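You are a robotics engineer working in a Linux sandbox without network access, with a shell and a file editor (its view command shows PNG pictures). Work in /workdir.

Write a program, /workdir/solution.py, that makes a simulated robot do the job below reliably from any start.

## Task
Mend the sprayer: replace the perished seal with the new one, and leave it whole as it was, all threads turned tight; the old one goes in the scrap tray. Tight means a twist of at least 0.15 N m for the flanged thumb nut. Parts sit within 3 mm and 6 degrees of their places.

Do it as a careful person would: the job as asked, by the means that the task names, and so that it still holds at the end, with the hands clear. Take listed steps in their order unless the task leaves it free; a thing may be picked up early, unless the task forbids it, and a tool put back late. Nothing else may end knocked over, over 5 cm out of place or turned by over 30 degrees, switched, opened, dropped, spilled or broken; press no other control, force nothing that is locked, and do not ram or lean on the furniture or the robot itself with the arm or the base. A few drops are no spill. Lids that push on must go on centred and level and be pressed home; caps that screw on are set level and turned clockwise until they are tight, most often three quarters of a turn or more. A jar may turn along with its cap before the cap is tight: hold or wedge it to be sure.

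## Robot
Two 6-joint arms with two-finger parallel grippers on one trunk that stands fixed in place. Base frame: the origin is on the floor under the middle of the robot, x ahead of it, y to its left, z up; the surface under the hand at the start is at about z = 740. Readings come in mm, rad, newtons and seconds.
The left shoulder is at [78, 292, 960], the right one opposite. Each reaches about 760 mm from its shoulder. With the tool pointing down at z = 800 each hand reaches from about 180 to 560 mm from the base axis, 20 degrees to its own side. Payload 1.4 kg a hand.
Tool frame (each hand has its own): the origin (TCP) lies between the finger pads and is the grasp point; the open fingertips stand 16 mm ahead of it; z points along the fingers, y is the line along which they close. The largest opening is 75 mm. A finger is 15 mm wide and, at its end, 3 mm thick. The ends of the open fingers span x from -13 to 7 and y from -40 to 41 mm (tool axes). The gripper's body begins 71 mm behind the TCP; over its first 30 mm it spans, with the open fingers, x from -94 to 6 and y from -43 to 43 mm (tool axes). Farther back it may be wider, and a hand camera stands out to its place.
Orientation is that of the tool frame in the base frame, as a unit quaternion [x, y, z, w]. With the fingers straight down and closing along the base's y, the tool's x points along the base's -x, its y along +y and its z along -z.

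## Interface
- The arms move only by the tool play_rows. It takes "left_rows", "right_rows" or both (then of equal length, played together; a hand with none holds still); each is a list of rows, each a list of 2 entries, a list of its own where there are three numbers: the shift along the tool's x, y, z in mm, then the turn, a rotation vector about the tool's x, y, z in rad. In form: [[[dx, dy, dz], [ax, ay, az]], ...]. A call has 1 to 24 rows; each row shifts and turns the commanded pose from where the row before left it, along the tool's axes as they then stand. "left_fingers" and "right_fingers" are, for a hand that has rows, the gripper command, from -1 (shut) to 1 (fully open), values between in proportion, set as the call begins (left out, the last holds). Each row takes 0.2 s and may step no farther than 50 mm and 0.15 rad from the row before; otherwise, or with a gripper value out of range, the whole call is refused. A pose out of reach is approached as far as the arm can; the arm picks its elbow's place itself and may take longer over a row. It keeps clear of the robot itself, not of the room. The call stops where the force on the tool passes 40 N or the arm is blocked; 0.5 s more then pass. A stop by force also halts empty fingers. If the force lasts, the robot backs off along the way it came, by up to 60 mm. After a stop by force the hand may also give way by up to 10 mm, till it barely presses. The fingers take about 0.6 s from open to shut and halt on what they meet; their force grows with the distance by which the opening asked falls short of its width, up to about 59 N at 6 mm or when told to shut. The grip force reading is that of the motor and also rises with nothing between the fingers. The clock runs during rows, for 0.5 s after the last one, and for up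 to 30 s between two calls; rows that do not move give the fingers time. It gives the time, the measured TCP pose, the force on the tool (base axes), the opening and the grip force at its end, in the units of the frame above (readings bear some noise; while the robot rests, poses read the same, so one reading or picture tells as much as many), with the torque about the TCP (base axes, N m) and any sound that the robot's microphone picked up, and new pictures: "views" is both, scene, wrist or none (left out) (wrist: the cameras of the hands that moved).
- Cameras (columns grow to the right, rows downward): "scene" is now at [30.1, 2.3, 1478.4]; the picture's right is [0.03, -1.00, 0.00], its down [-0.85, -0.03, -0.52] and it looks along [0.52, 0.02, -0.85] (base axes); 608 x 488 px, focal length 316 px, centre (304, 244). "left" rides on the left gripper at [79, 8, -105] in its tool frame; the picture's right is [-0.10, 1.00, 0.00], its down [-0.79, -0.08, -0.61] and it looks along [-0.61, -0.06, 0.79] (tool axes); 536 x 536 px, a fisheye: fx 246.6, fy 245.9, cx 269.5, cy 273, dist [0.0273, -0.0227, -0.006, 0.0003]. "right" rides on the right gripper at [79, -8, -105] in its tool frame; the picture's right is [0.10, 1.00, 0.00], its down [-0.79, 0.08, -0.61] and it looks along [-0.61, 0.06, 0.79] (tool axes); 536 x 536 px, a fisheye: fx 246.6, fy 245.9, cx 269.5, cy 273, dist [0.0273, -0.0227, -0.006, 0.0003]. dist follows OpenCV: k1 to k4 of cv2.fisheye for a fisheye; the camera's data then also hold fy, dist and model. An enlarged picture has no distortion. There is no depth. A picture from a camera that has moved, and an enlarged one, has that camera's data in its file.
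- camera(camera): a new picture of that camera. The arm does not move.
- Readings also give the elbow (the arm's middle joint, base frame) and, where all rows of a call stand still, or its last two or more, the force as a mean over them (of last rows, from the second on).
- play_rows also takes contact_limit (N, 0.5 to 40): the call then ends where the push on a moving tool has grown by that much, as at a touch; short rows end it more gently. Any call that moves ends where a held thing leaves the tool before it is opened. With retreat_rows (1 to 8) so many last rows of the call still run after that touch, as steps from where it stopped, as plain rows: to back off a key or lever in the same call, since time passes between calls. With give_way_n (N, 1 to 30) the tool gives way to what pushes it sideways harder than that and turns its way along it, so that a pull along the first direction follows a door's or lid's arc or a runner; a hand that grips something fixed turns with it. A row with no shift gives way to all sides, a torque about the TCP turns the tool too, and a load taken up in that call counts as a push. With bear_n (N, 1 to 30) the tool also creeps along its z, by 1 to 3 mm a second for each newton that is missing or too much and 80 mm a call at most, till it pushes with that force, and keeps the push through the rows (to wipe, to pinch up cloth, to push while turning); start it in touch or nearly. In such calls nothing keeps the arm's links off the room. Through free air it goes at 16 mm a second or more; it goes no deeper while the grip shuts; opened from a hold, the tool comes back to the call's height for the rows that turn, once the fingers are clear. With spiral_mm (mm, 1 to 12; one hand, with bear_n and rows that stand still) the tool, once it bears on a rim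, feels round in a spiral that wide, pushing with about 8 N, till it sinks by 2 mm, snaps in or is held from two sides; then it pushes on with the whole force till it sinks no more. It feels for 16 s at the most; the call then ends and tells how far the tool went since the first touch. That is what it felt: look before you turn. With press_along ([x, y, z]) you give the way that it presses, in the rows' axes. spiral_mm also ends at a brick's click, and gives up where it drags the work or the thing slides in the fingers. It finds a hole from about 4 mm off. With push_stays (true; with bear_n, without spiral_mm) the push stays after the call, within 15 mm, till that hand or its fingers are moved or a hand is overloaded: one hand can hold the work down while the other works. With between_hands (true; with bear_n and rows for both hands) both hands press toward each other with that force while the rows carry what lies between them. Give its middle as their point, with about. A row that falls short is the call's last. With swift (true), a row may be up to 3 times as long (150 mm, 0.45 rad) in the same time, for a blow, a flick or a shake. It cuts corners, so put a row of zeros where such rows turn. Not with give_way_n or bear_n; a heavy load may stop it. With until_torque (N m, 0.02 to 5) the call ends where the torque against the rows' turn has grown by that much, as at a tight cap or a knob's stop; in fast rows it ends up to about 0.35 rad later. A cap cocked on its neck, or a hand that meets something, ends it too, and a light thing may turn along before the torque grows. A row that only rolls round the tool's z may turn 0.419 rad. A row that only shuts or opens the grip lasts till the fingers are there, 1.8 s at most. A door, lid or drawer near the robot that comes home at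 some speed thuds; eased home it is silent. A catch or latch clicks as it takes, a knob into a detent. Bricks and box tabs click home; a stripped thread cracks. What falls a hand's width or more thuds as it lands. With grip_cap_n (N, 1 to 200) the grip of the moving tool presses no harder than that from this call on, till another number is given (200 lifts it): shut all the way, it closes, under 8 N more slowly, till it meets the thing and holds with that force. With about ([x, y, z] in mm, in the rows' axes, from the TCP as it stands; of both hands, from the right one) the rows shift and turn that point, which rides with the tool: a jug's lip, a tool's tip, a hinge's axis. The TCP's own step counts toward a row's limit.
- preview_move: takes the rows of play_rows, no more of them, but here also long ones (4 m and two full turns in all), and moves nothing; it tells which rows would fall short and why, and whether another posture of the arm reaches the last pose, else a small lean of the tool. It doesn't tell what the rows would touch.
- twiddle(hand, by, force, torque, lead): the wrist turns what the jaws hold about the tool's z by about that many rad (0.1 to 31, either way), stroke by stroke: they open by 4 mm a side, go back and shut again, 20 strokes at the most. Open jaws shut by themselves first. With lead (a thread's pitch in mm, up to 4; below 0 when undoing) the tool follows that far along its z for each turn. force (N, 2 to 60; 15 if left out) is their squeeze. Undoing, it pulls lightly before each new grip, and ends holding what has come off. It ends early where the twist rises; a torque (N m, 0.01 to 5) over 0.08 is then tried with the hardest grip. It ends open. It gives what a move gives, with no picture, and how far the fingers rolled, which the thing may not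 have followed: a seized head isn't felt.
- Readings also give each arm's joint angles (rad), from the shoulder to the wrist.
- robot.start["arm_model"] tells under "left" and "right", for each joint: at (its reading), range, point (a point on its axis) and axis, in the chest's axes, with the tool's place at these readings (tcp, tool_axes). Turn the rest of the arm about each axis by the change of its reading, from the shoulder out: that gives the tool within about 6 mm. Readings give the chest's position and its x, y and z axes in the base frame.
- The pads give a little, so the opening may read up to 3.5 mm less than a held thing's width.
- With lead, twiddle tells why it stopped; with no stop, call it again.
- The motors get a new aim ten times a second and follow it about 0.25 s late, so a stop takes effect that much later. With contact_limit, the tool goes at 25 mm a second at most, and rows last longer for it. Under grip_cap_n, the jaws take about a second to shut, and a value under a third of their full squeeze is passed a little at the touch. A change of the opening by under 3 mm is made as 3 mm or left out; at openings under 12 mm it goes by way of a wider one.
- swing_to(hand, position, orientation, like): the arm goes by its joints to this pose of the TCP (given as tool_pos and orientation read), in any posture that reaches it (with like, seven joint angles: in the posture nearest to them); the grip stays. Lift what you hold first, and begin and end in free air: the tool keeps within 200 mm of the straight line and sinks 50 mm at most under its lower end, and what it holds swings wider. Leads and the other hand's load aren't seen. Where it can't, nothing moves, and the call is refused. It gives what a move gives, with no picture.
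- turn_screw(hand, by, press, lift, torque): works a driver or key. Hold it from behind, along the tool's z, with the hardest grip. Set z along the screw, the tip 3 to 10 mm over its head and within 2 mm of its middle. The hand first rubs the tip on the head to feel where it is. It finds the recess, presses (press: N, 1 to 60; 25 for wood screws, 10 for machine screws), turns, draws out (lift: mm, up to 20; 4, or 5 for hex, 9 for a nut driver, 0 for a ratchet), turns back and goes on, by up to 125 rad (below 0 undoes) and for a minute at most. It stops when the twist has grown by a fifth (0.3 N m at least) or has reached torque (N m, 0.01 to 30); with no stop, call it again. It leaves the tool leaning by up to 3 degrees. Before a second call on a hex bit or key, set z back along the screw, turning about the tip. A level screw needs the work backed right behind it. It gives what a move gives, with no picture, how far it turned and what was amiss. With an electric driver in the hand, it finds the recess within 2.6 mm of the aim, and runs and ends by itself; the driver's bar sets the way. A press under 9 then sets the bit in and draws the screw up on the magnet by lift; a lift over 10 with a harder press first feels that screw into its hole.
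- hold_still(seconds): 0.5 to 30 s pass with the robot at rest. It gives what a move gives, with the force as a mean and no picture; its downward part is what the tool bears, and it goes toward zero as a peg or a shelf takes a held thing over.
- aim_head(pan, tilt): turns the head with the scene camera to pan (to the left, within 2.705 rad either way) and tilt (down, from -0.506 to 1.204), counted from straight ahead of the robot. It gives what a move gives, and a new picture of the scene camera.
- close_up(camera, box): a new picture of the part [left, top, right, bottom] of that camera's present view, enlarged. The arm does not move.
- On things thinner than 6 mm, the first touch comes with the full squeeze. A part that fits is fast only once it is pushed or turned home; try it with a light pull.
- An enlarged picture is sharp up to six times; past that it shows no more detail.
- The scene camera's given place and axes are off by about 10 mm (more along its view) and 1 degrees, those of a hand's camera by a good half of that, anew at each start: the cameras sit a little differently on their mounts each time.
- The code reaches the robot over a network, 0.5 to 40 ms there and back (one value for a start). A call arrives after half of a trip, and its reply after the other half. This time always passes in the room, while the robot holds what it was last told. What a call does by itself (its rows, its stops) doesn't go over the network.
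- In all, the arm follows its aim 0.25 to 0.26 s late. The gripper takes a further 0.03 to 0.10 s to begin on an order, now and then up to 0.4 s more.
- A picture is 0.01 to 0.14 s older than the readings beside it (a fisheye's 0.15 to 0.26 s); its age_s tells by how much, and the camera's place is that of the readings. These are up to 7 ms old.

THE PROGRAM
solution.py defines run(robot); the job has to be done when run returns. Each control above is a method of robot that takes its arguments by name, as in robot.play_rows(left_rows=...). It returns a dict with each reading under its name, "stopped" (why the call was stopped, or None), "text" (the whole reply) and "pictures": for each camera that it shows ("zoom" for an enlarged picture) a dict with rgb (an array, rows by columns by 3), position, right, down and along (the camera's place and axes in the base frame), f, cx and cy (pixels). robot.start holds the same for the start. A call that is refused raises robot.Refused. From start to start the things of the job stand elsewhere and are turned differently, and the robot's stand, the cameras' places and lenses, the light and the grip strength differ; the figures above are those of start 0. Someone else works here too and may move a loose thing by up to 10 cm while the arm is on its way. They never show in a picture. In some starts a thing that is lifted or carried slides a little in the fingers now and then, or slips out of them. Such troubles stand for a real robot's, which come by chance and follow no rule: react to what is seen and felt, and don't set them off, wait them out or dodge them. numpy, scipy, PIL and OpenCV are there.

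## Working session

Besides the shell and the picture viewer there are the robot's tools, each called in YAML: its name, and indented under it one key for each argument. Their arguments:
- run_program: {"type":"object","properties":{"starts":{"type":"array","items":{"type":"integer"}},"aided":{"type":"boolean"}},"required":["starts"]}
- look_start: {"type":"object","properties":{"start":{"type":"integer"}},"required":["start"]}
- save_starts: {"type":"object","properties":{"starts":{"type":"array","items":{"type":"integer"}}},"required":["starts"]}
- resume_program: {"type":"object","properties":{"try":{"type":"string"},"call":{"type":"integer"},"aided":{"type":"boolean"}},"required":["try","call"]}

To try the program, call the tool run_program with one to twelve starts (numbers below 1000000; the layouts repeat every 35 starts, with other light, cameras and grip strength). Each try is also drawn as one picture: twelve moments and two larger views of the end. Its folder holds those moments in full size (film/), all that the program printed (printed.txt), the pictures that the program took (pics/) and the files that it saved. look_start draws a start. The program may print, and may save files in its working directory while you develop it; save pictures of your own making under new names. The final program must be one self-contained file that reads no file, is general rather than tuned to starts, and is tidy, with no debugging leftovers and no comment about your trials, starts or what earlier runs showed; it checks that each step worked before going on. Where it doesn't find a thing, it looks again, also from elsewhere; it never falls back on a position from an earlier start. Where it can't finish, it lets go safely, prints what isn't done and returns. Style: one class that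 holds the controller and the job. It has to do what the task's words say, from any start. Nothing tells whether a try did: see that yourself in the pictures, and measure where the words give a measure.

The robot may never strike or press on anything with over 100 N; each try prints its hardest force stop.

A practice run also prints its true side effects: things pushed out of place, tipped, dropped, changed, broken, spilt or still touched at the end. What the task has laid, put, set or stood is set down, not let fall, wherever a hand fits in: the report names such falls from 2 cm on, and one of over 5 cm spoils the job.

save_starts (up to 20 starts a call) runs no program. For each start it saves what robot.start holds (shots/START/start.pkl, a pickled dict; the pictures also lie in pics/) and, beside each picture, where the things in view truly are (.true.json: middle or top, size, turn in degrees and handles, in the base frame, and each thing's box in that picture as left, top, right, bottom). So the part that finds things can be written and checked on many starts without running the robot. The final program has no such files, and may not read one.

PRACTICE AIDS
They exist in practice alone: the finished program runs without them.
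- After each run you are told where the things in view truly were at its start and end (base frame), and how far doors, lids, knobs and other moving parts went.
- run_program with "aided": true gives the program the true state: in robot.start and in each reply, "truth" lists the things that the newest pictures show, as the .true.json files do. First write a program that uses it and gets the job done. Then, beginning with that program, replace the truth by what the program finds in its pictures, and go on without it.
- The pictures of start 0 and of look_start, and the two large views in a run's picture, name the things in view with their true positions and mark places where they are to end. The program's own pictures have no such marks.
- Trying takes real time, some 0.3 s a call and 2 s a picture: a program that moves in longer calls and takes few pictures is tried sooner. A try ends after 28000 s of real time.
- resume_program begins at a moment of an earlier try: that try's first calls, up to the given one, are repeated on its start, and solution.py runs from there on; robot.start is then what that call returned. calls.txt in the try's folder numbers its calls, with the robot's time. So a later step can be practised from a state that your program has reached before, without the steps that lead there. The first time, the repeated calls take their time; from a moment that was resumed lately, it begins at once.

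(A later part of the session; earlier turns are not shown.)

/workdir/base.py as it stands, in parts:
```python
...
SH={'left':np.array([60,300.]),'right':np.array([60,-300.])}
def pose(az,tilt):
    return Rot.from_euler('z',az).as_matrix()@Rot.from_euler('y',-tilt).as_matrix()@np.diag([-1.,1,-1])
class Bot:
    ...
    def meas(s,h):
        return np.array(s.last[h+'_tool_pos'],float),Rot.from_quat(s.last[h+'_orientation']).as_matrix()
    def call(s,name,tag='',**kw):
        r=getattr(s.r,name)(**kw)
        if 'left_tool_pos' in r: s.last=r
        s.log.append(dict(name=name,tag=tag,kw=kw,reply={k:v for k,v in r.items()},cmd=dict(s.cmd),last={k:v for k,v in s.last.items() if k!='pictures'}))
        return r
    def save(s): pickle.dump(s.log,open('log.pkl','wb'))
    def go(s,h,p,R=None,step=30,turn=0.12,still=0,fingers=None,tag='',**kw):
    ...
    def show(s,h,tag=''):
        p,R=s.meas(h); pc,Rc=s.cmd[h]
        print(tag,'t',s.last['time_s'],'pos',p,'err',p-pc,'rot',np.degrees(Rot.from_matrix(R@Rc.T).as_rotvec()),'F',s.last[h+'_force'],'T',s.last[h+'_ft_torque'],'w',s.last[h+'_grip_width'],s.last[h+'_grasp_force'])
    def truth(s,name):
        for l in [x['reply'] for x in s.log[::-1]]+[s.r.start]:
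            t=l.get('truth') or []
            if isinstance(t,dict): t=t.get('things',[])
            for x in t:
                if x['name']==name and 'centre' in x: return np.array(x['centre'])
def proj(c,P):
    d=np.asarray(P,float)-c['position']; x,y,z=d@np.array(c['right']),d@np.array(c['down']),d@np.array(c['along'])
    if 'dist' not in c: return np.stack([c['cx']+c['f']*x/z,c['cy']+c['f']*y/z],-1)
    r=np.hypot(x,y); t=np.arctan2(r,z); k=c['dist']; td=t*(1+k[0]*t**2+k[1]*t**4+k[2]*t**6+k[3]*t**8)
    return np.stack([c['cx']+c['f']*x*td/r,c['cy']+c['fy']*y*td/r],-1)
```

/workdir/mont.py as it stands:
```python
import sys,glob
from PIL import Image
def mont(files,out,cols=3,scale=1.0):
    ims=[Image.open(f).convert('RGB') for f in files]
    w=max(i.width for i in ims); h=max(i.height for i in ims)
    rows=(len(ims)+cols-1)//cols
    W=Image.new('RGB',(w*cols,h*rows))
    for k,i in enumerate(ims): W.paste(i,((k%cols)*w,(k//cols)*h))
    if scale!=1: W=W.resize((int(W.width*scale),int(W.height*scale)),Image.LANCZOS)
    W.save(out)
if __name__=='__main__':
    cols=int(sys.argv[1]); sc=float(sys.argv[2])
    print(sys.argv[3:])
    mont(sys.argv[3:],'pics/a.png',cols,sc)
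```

View /workdir/pics/a.png

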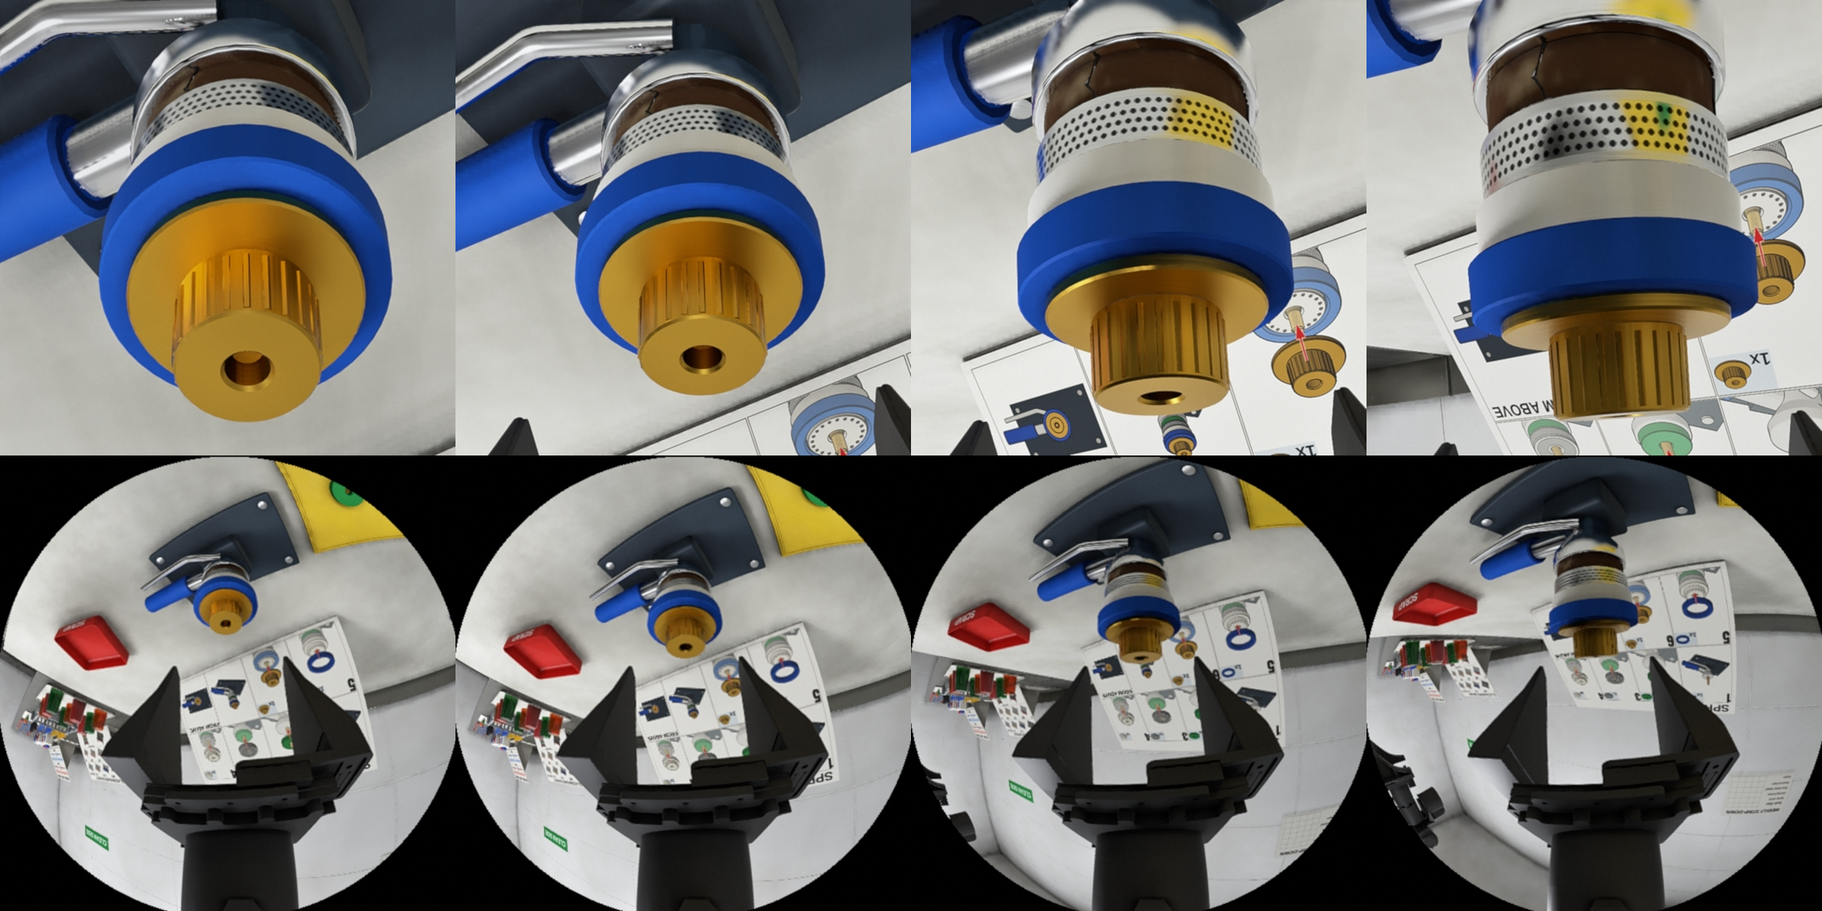

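```bash
cd /workdir; python3 - <<'E'
import json,collections
S=collections.defaultdict(set)
for s in range(35):
    for c in ['scene','left','right']:
        for t in json.load(open(f'shots/{s}/pics/000_{c}.true.json'))['things']:
            if 'centre' in t: S[t['name']].add((tuple(t['size']),t['centre'][2]))
for k,v in S.items(): print(k,v)
E
python3 - <<'E'
from PIL import Image
W=Image.new('RGB',(2*1000,1000))
for i,f in enumerate(['008','127']):
    W.paste(Image.open(f'/workdir/runs/005_start0/pics/{f}_zoom.png').resize((1000,1000),Image.BICUBIC),(i*1000,0))
W.save('/workdir/pics/a.png')
E
```

```text
new seal {((45.0, 45.0, 10.0), 753.0)}
gauze strainer {((49.0, 49.0, 12.0), 838.0)}
spray face {((53.0, 53.0, 20.0), 854.0)}
bumper ring {((58.0, 58.0, 10.0), 859.0)}
flanged thumb nut {((47.0, 47.0, 20.0), 874.0)}
perished seal {((45.0, 45.0, 10.0), 827.0)}
spray valve stand {((212.0, 110.0, 139.0), 809.0)}
yellow spares board {((200.0, 200.0, 8.0), 744.0)}
scrap tray {((130.0, 130.0, 30.0), 755.0)}
leaflet {((420.0, 193.0, 265.0), 873.0)}
green water glass {((58.0, 58.0, 80.0), 784.0)}
red coffee beaker {((58.0, 58.0, 76.0), 782.0)}
amber water glass {((58.0, 58.0, 74.0), 781.0)}
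white drip tray {((236.0, 300.0, 12.0), 746.0)}
wash jet {((19.0, 19.0, 26.0), 763.0)}
```

View /workdir/pics/a.png

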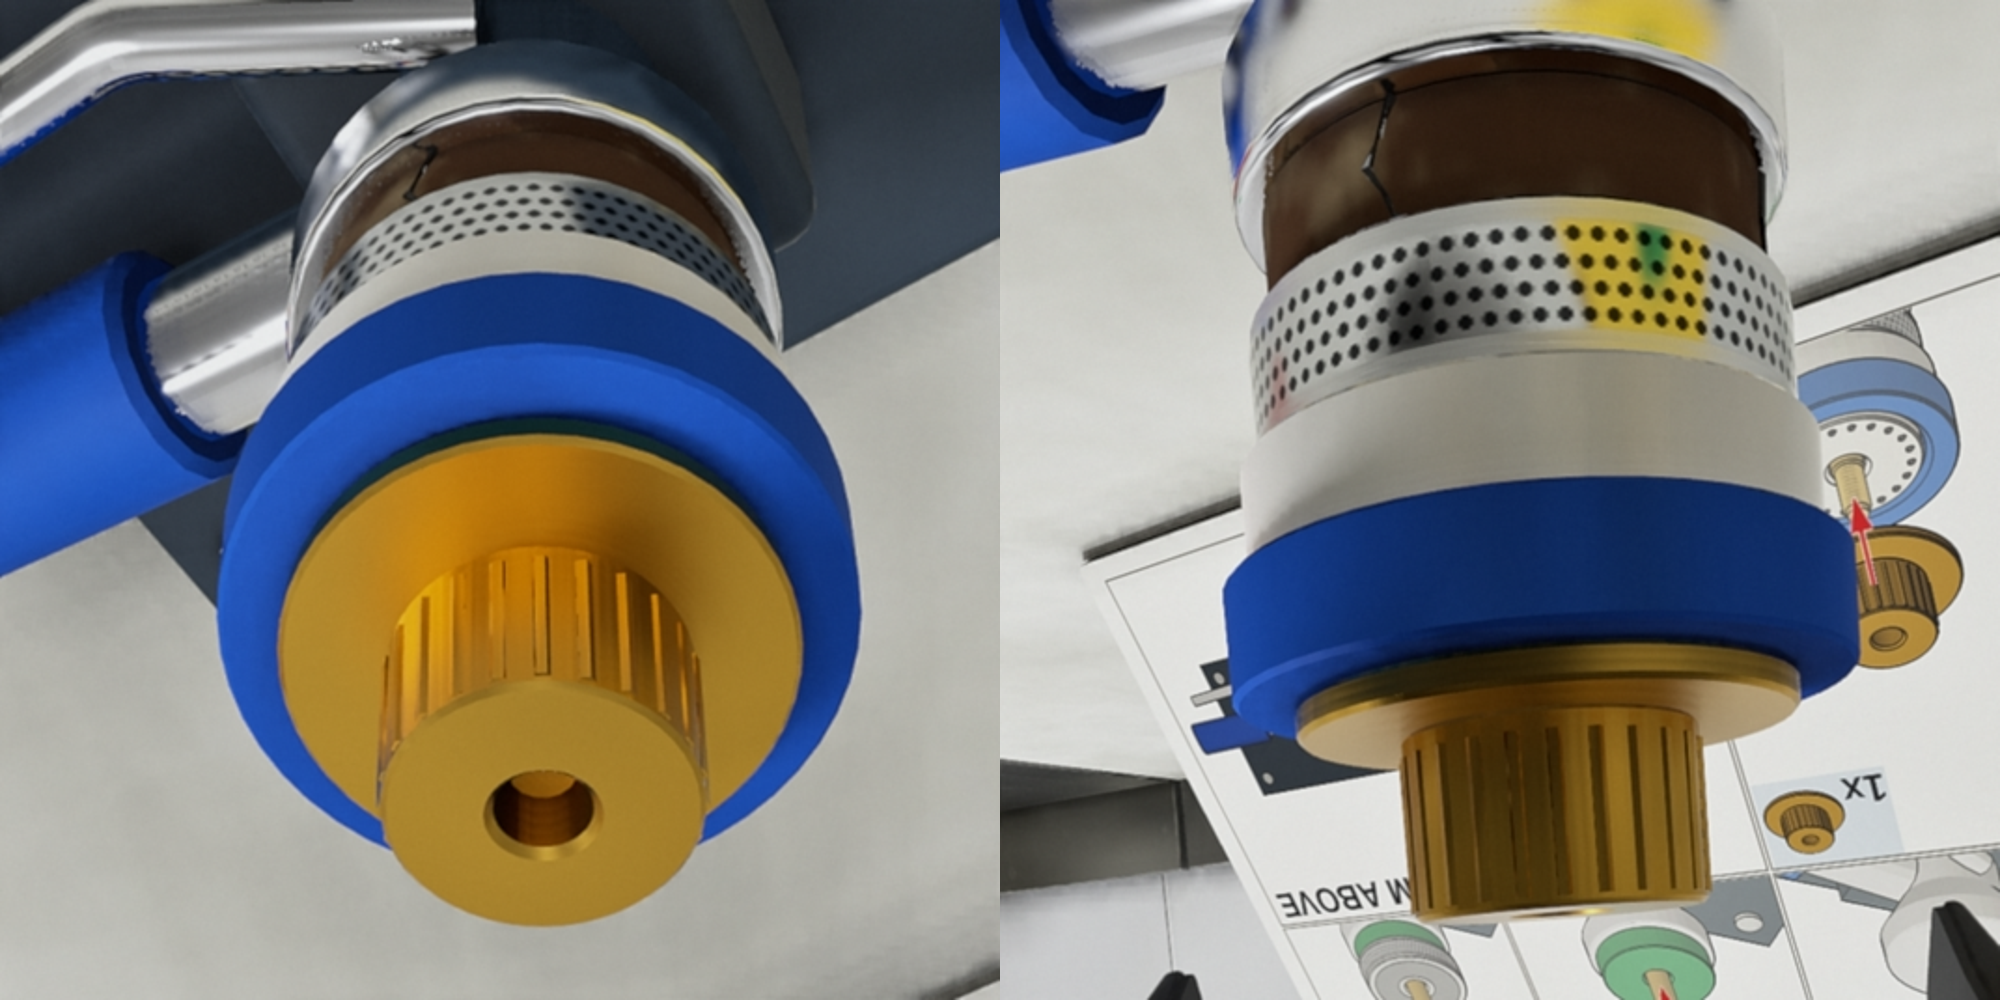

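```bash
cd /workdir; sed -i "s/        print(tag,'t'/        if not getattr(s,'quiet',0): print(tag,'t'/" base.py; cat > e2.py <<'E'
def run(robot):
    b=Bot(robot); b.quiet=1
    # right hand looks at the left fingers from the side
    b.go('left',[330,60,930],pose(0,0))
    C=np.array([330,-60,925.])
    R=pose(np.pi/2,np.radians(50))
    b.go('right',[330,-130,960],pose(0.6,0.3))
    b.go('right',[330,-70,930],R,still=2)
    def zoom(h,P,half=50):
        c=b.call('camera',camera=h)['pictures'][h]; u,v=proj(c,P)
        r=b.call('close_up',camera=h,box=[int(u-half),int(v-half),int(u+half),int(v+half)])
    p,Rl=b.meas('left')
    zoom('right',p+[0,0,20],70)
    zoom('right',p+[0,0,80],160)
    zoom('left',p+Rl@[0,0,10],90)
    b.go('left',[330,60,930],pose(-np.pi/2+0.0,0),still=2)
    p,Rl=b.meas('left')
    zoom('right',p+[0,0,20],90)
    b.go('left',[330,60,930],None,still=4,fingers=-1)
    zoom('right',p+[0,0,20],70)
    zoom('left',p+Rl@[0,0,10],90)
    b.save()
E
cat base.py e2.py > solution.py
```

```text
(no output)
```

run_program:
  starts: [0]
  aided: true

```text
start 0: the program ran to its end; ended at 13 s after 17 calls; force stops 0; side effects: none; picture: runs/006_start0/film.png
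truly, at the start (base frame, mm): new seal middle [433.0, 291.0, 753.0], turned -33.0 degrees; gauze strainer middle [465.0, 111.0, 838.0], turned -90.0 degrees; spray face middle [465.0, 111.0, 854.0], turned -90.0 degrees; bumper ring middle [465.0, 111.0, 859.0], turned -90.0 degrees; flanged thumb nut middle [465.0, 111.0, 874.0], turned -90.0 degrees; perished seal middle [465.0, 111.0, 827.0], turned -90.0 degrees; scrap tray top [465.0, -210.0, 744.0], turned 67.0 degrees; spray valve stand middle [465.0, 90.0, 809.0], turned -90.0 degrees; yellow spares board middle [420.0, 322.0, 744.0], turned -91.0 degrees; scrap tray middle [465.0, -210.0, 755.0], turned -113.0 degrees
truly, at the end (base frame, mm): new seal middle [433.0, 291.0, 753.0], turned -33.0 degrees; gauze strainer middle [465.0, 111.0, 838.0], turned -90.0 degrees; spray face middle [465.0, 111.0, 854.0], turned -90.0 degrees; bumper ring middle [465.0, 111.0, 859.0], turned -90.0 degrees; flanged thumb nut middle [465.0, 111.0, 874.0], turned -90.0 degrees; perished seal middle [465.0, 111.0, 827.0], turned -90.0 degrees; scrap tray top [465.0, -210.0, 744.0], turned 67.0 degrees; spray valve stand middle [465.0, 90.0, 809.0], turned -90.0 degrees; scrap tray middle [465.0, -210.0, 755.0], turned -113.0 degrees; yellow spares board middle [420.0, 322.0, 744.0], turned -91.0 degrees; leaflet middle [771.0, 33.0, 873.0], turned -84.0 degrees
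```

```bash
cd /workdir; d=$(ls -d runs/* | tail -1); python3 mont.py 3 1 $d/pics/*zoom.png
```

```text
['runs/006_start0/pics/006_zoom.png', 'runs/006_start0/pics/008_zoom.png', 'runs/006_start0/pics/010_zoom.png', 'runs/006_start0/pics/013_zoom.png', 'runs/006_start0/pics/017_zoom.png', 'runs/006_start0/pics/019_zoom.png']
```

View /workdir/pics/a.png

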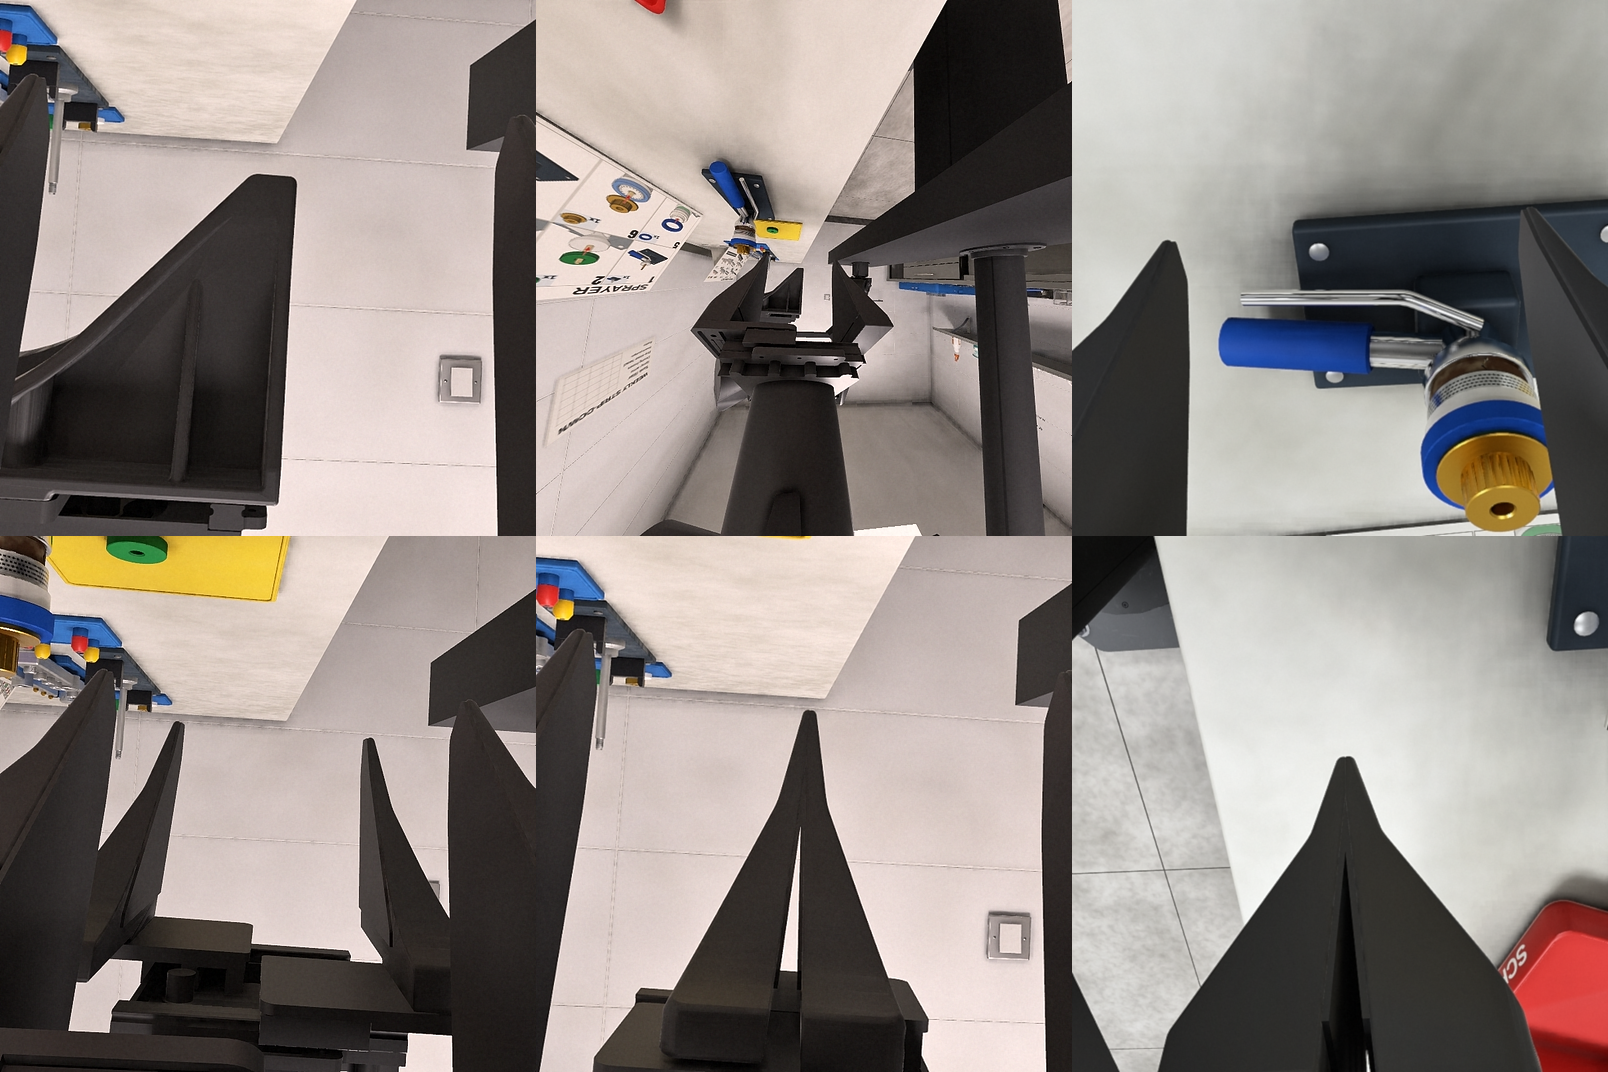

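```bash
cd /workdir; cat > e3.py <<'E'
def run(robot):
    b=Bot(robot); b.quiet=1
    N=b.truth('flanged thumb nut')
    def zoom(h,P,half=50,new=True,tag=''):
        c=b.call('camera',camera=h,tag=tag)['pictures'][h] if new else zoom.c
        zoom.c=c; u,v=proj(c,P)
        u=min(max(u,half),536-half); v=min(max(v,half),536-half)
        r=b.call('close_up',camera=h,box=[int(u-half),int(v-half),int(u+half),int(v+half)],tag=tag)
    b.go('right',[300,-400,1000]); b.go('left',[300,400,1000])
    b.call('camera',camera='scene',tag='scene')
    for h in ('left','right'):
        az=np.arctan2(*(N[:2]-SH[h])[::-1]); d=np.array([np.cos(az),np.sin(az),0])
        views=[(-60,90,0,15),(0,70,0,25),(0,35,0,25),(0,35,0.6,25),(0,35,-0.6,25),(-30,40,0,40)] if h=='left' else [(-60,90,0,25),(0,70,0,35),(0,35,0,35)]
        for k,(back,up,da,t) in enumerate(views):
            b.go(h,N+back*d+[0,0,up],pose(az+da,np.radians(t)),still=2)
            zoom(h,N-[0,0,100],130,tag=f'{h}{k}')
            zoom(h,N-[0,0,20],60,False,tag=f'{h}{k}')
            if k==0:
                p,R=b.meas(h); zoom(h,p+R@[0,0,10],90,False,tag=f'{h}tips')
        b.go(h,N+[0,0,120]-100*d)
        b.go(h,[300,400 if h=='left' else -400,1000],pose(0,0))
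    b.save()
E
cat base.py e3.py > solution.py
```

```text
(no output)
```

run_program:
  starts: [12,6]
  aided: true

```text
start 12: the program ran to its end; ended at 34 s after 45 calls; force stops 0; side effects: none; picture: runs/007_start12/film.png
truly, at the start (base frame, mm): new seal middle [402.0, 313.0, 753.0], turned 33.0 degrees; gauze strainer middle [415.0, 61.0, 838.0], turned -90.0 degrees; spray face middle [415.0, 61.0, 854.0], turned -90.0 degrees; bumper ring middle [415.0, 61.0, 859.0], turned -90.0 degrees; flanged thumb nut middle [415.0, 61.0, 874.0], turned -90.0 degrees; perished seal middle [415.0, 61.0, 827.0], turned -90.0 degrees; scrap tray top [399.0, -181.0, 744.0], turned 75.0 degrees; yellow spares board middle [381.0, 286.0, 744.0], turned -83.0 degrees; scrap tray middle [399.0, -181.0, 755.0], turned -105.0 degrees; spray valve stand middle [415.0, 40.0, 809.0], turned -90.0 degrees
truly, at the end (base frame, mm): new seal middle [402.0, 313.0, 753.0], turned 33.0 degrees; gauze strainer middle [415.0, 61.0, 838.0], turned -90.0 degrees; spray face middle [415.0, 61.0, 854.0], turned -90.0 degrees; bumper ring middle [415.0, 61.0, 859.0], turned -90.0 degrees; flanged thumb nut middle [415.0, 61.0, 874.0], turned -90.0 degrees; perished seal middle [415.0, 61.0, 827.0], turned -90.0 degrees; scrap tray top [399.0, -181.0, 744.0], turned 75.0 degrees; yellow spares board middle [381.0, 286.0, 744.0], turned -83.0 degrees; wash jet middle [502.0, 550.0, 763.0], turned 90.0 degrees; scrap tray middle [399.0, -181.0, 755.0], turned -105.0 degrees; green water glass middle [452.0, -634.0, 784.0], turned 90.0 degrees; drive jet middle [502.0, 610.0, 763.0], turned 90.0 degrees; wash jet middle [564.0, 550.0, 763.0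], turned 90.0 degrees; red coffee beaker middle [550.0, -634.0, 782.0], turned 90.0 degrees; red coffee beaker middle [452.0, -714.0, 782.0], turned 90.0 degrees; drive jet middle [564.0, 610.0, 763.0], turned 90.0 degrees

start 6: the program ran to its end; ended at 34 s after 45 calls; force stops 0; side effects: none; picture: runs/007_start6/film.png
truly, at the start (base frame, mm): new seal middle [479.0, 280.0, 753.0], turned 99.0 degrees; gauze strainer middle [465.0, 61.0, 838.0], turned -90.0 degrees; spray face middle [465.0, 61.0, 854.0], turned -90.0 degrees; bumper ring middle [465.0, 61.0, 859.0], turned -90.0 degrees; flanged thumb nut middle [465.0, 61.0, 874.0], turned -90.0 degrees; perished seal middle [465.0, 61.0, 827.0], turned -90.0 degrees; scrap tray top [452.0, -236.0, 744.0], turned 80.0 degrees; spray valve stand middle [465.0, 40.0, 809.0], turned -90.0 degrees; scrap tray middle [452.0, -236.0, 755.0], turned -100.0 degrees; yellow spares board middle [444.0, 313.0, 744.0], turned -98.0 degrees
truly, at the end (base frame, mm): new seal middle [479.0, 280.0, 753.0], turned 99.0 degrees; gauze strainer middle [465.0, 61.0, 838.0], turned -90.0 degrees; spray face middle [465.0, 61.0, 854.0], turned -90.0 degrees; bumper ring middle [465.0, 61.0, 859.0], turned -90.0 degrees; flanged thumb nut middle [465.0, 61.0, 874.0], turned -90.0 degrees; perished seal middle [465.0, 61.0, 827.0], turned -90.0 degrees; scrap tray top [452.0, -236.0, 744.0], turned 80.0 degrees; yellow spares board middle [444.0, 313.0, 744.0], turned -98.0 degrees; scrap tray middle [452.0, -236.0, 755.0], turned -100.0 degrees; green water glass middle [502.0, -634.0, 784.0], turned 90.0 degrees; wash jet middle [552.0, 550.0, 763.0], turned 90.0 degrees; drive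 jet middle [552.0, 610.0, 763.0], turned 90.0 degrees; wash jet middle [614.0, 550.0, 763.0], turned 90.0 degrees; red coffee beaker middle [502.0, -714.0, 782.0], turned 90.0 degrees; red coffee beaker middle [600.0, -634.0, 782.0], turned 90.0 degrees; drive jet middle [614.0, 610.0, 763.0], turned 90.0 degrees
```

```bash
cd /workdir; d=runs/007_start12; ls runs; python3 mont.py 2 1.6 $(ls $d/pics/*zoom.png | sed -n '1p;4p')
```

```text
003_start9
004_start9
005_start0
006_start0
007_start12
007_start6
['runs/007_start12/pics/006_zoom.png', 'runs/007_start12/pics/011_zoom.png']
```

View /workdir/pics/a.png

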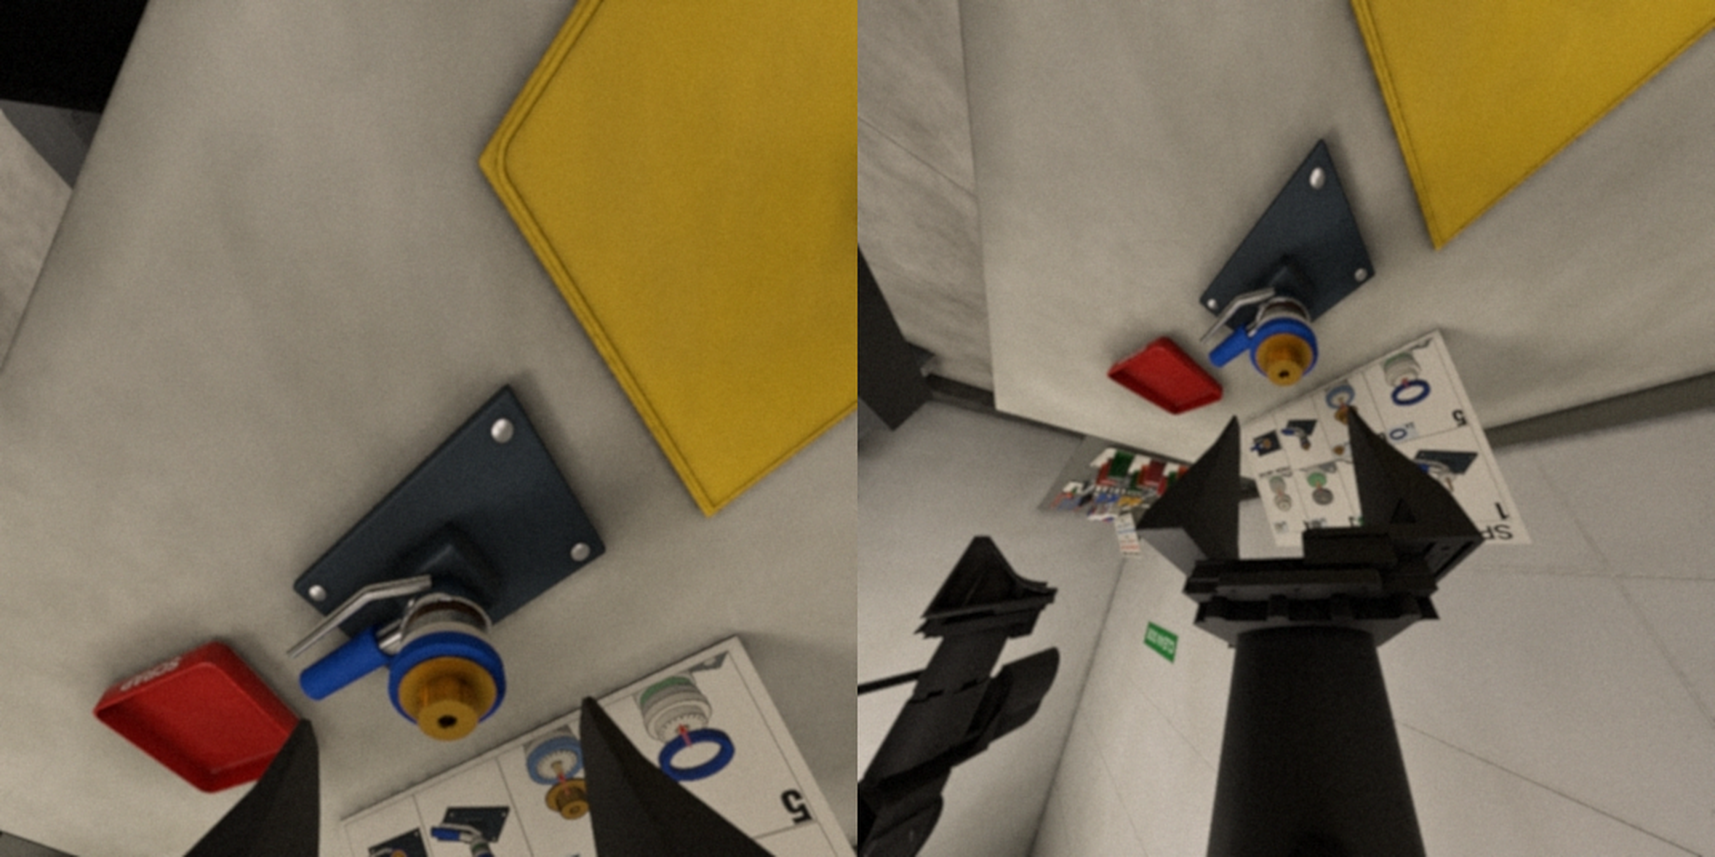

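```bash
cd /workdir; cat > vis.py <<'E'
import numpy as np, cv2, pickle
from scipy.spatial.transform import Rotation as Rot
np.set_printoptions(precision=2,suppress=True,linewidth=170)
def rv(w): return Rot.from_rotvec(w).as_matrix()
def unit(v): return v/np.maximum(np.linalg.norm(v,axis=-1,keepdims=True),1e-9)
def view(pic):
    c=dict(pic); A=np.array([pic['right'],pic['down'],pic['along']],float).T
    u,_,v=np.linalg.svd(A); c['A']=u@v; c['position']=np.array(pic['position'],float)
    c['img']=cv2.GaussianBlur(pic['rgb'].astype(np.float32),(0,0),0.8)
    return c
def project(c,P):
    d=(P-c['position'])@c['A']; x,y,z=d[...,0],d[...,1],d[...,2]
    if c.get('dist') is None:
        z=np.maximum(z,1e-3); return np.stack([c['cx']+c['f']*x/z,c['cy']+c['f']*y/z],-1)
    r=np.maximum(np.hypot(x,y),1e-9); t=np.arctan2(r,z); k=c['dist']; t2=t*t
    s=t*(1+t2*(k[0]+t2*(k[1]+t2*(k[2]+t2*k[3]))))/r
    return np.stack([c['cx']+c['f']*x*s,c['cy']+c['fy']*y*s],-1)
def ray(c,uv):
    uv=np.asarray(uv,float); x=(uv[...,0]-c['cx'])/c['f']; y=(uv[...,1]-c['cy'])/c.get('fy',c['f'])
    if c.get('dist') is None: return unit(np.stack([x,y,np.ones_like(x)],-1))@c['A'].T
    r=np.maximum(np.hypot(x,y),1e-9); t=r.copy(); k=c['dist']
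    for _ in range(8):
        t2=t*t; t=r/(1+t2*(k[0]+t2*(k[1]+t2*(k[2]+t2*k[3]))))
    return np.stack([x/r*np.sin(t),y/r*np.sin(t),np.cos(t)],-1)@c['A'].T
PX=0.5
def sample(img,uv):
    sh=uv.shape[:-1]; m=(uv.reshape(-1,sh[-1],2)-PX).astype(np.float32)
    return cv2.remap(img,m[...,0],m[...,1],cv2.INTER_LINEAR,borderMode=cv2.BORDER_REPLICATE).reshape(*sh,-1)
def circle(r,z,n=96,c=(0,0)):
    a=np.arange(n)*2*np.pi/n
    return np.stack([c[0]+r*np.cos(a),c[1]+r*np.sin(a),np.full(n,z)],1),np.stack([-np.sin(a),np.cos(a),0*a],1)
def line(a,b,n):
    a,b=np.array(a,float),np.array(b,float); s=(np.arange(n)+.5)/n
    return a+s[:,None]*(b-a),np.tile(unit(b-a),(n,1))
def flanks(r,z0,z1,eye,n=8):
    d=np.hypot(*eye[:2]); a0=np.arctan2(eye[1],eye[0]); da=np.arccos(min(r/d,1))
    L=[line((r*np.cos(a),r*np.sin(a),z0),(r*np.cos(a),r*np.sin(a),z1),n) for a in (a0-da,a0+da)]
    return np.vstack([l[0] for l in L]),np.vstack([l[1] for l in L])
def hidden(P,eye,tubes,boxes=()):
    s=np.r_[np.arange(0.7,12,0.7),np.arange(12,40,1.5),np.arange(40,170,3.)]
    Q=P[:,None]+s[None,:,None]*unit(eye-P)[:,None]; r=np.hypot(Q[...,0],Q[...,1]); z=Q[...,2]
    h=np.zeros(r.shape,bool)
    for r0,r1,z0,z1 in tubes: h|=(r>r0)&(r<r1)&(z>z0)&(z<z1)
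    for lo,hi in boxes: h|=((Q>lo)&(Q<hi)).all(-1)
    return h.any(1)
def match(c,uv,nrm,reach,sign=None):
    s=np.arange(-reach-1.5,reach+1.6,0.5)
    v=sample(c['img'],uv[:,None]+s[None,:,None]*nrm[:,None])
    g=v[:,2:]-v[:,:-2]; lum=(v[:,2:]+v[:,:-2]).mean(-1)/2
    m=np.sqrt((g**2).mean(-1))/np.sqrt((lum+20)/140); s=s[1:-1]
    peak=(m[:,1:-1]>=m[:,:-2])&(m[:,1:-1]>m[:,2:])
    sc=m[:,1:-1]*peak*np.exp(-0.5*(s[1:-1]/(0.8*reach))**2)
    k=sc.argmax(1)+1; i=np.arange(len(k)); a,b,d=m[i,k-1],m[i,k],m[i,k+1]
    off=s[k]+0.25*(a-d)/np.minimum(a-2*b+d,-1e-6)
    return off,np.where(sc.max(1)>0,b,0)
def corr(c,model,R,t,reach):
    eye=R.T@(c['position']-t); P,T,ID=model(eye,c)
    W=P@R.T+t; uv=project(c,W); tv=unit(project(c,W+0.2*T@R.T)-uv); n=np.stack([-tv[:,1],tv[:,0]],1)
    h,w=c['img'].shape[:2]
    ok=(uv[:,0]>4)&(uv[:,0]<w-4)&(uv[:,1]>4)&(uv[:,1]<h-4)
    if c.get('dist') is not None: ok&=np.hypot(uv[:,0]-c['cx'],uv[:,1]-c['cy'])<255
    P,W,uv,n,ID=P[ok],W[ok],uv[ok],n[ok],ID[ok]
    if not len(P): return None
    scale=c['f']/np.linalg.norm(eye-P.mean(0))
    off,st=match(c,uv,n,max(reach*scale,1.5))
    return dict(W=W,uv=uv,n=n,off=off,st=st,ID=ID,scale=scale,idx=np.nonzero(ok)[0],eye=eye)
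def fit(views,model,R,t,reaches=(6,4,3,2,1.2,0.8,0.6),centre=(0,0,0),prior=(30,0.2)):
    R0,t0=R,t
    for reach in reaches:
        o=R@centre+t; H=np.diag([1/prior[0]**2]*3+[1/prior[1]**2]*3)
        g=H@np.r_[R0@centre+t0-o,Rot.from_matrix(R0@R.T).as_rotvec()]
        Js,es,ws,ss=[],[],[],[]; C=[]
        for c in views:
            m=corr(c,model,R,t,reach); C.append(m)
            if m is None: continue
            G=np.stack([((project(c,m['W']+0.1*e)-m['uv'])*m['n']).sum(1)*10 for e in np.eye(3)],1)
            Js.append(np.hstack([G,np.cross(m['W']-o,G)])); es.append(m['off']); ws.append(np.clip((m['st']-2)/6,0,1))
            ss.append(np.full(len(G),max(reach*m['scale'],1.5)/3))
        J,e,w0,s=map(np.concatenate,(Js,es,ws,ss)); x=np.zeros(6)
        for _ in range(6):
            w=w0/(1+((e-J@x)/s)**2)**2/(s*s*4)
            x=np.linalg.solve(H+J.T@(J*w[:,None]),g+J.T@(w*e))
        D=rv(x[3:]); R=D@R; t=D@(t-o)+o+x[:3]
    return R,t,np.mean((np.abs(e-J@x)<2*s)*(w0>0.2)),C
def overlay(c,m,k=2,box=None):
    im=cv2.resize(c['rgb'],None,fx=k,fy=k,interpolation=cv2.INTER_CUBIC)
    for mm in (m if isinstance(m,list) else [m]):
      if mm is None: continue
      for uv,o,st in zip(mm['uv'],mm['off'],mm['st']):
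        col=(0,255,0) if abs(o)<1 and st>3 else (255,0,255)
        cv2.circle(im,(int(round((uv[0]-PX+.5)*k-.5)),int(round((uv[1]-PX+.5)*k-.5))),1,col,-1)
    return im
def tile(ims,cols,out='pics/a.png'):
    h=max(i.shape[0] for i in ims); w=max(i.shape[1] for i in ims); rows=-(-len(ims)//cols)
    W=np.zeros((rows*h,cols*w,3),np.uint8)
    for k,i in enumerate(ims): W[k//cols*h:k//cols*h+i.shape[0],k%cols*w:k%cols*w+i.shape[1]]=i
    cv2.imwrite(out,W[...,::-1])
def pack(E,eye,tubes,boxes=()):
    P=np.vstack([e[0] for e in E]); T=np.vstack([e[1] for e in E]); ID=np.concatenate([np.full(len(e[0]),i) for i,e in enumerate(E)])
    if tubes is None: return P,T,ID
    ok=~hidden(P,eye,tubes,boxes); return P[ok],T[ok],ID[ok]
E
cat > t.py <<'E'
from vis import *
L=pickle.load(open('runs/007_start6/log.pkl','rb'))
ims=[]
for tag in ('left1','left2','right1'):
    e=[x for x in L if x['tag']==tag]
    c=view(e[0]['reply']['pictures'][tag[:-1]])
    im=cv2.resize(c['rgb'][10:290,100:420],None,fx=2,fy=2,interpolation=cv2.INTER_CUBIC)
    for p in [(0,0,884),(55,85,750),(55,-85,750),(-55,85,750),(-55,-85,750)]:
        uv=project(c,np.array([465,61,0.])+p); cv2.circle(im,(int((uv[0]-100)*2),int((uv[1]-10)*2)),4,(0,255,0),-1)
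    ims.append(im)
tile(ims,3)
E
python3 t.py
```

```text
(no output)
```

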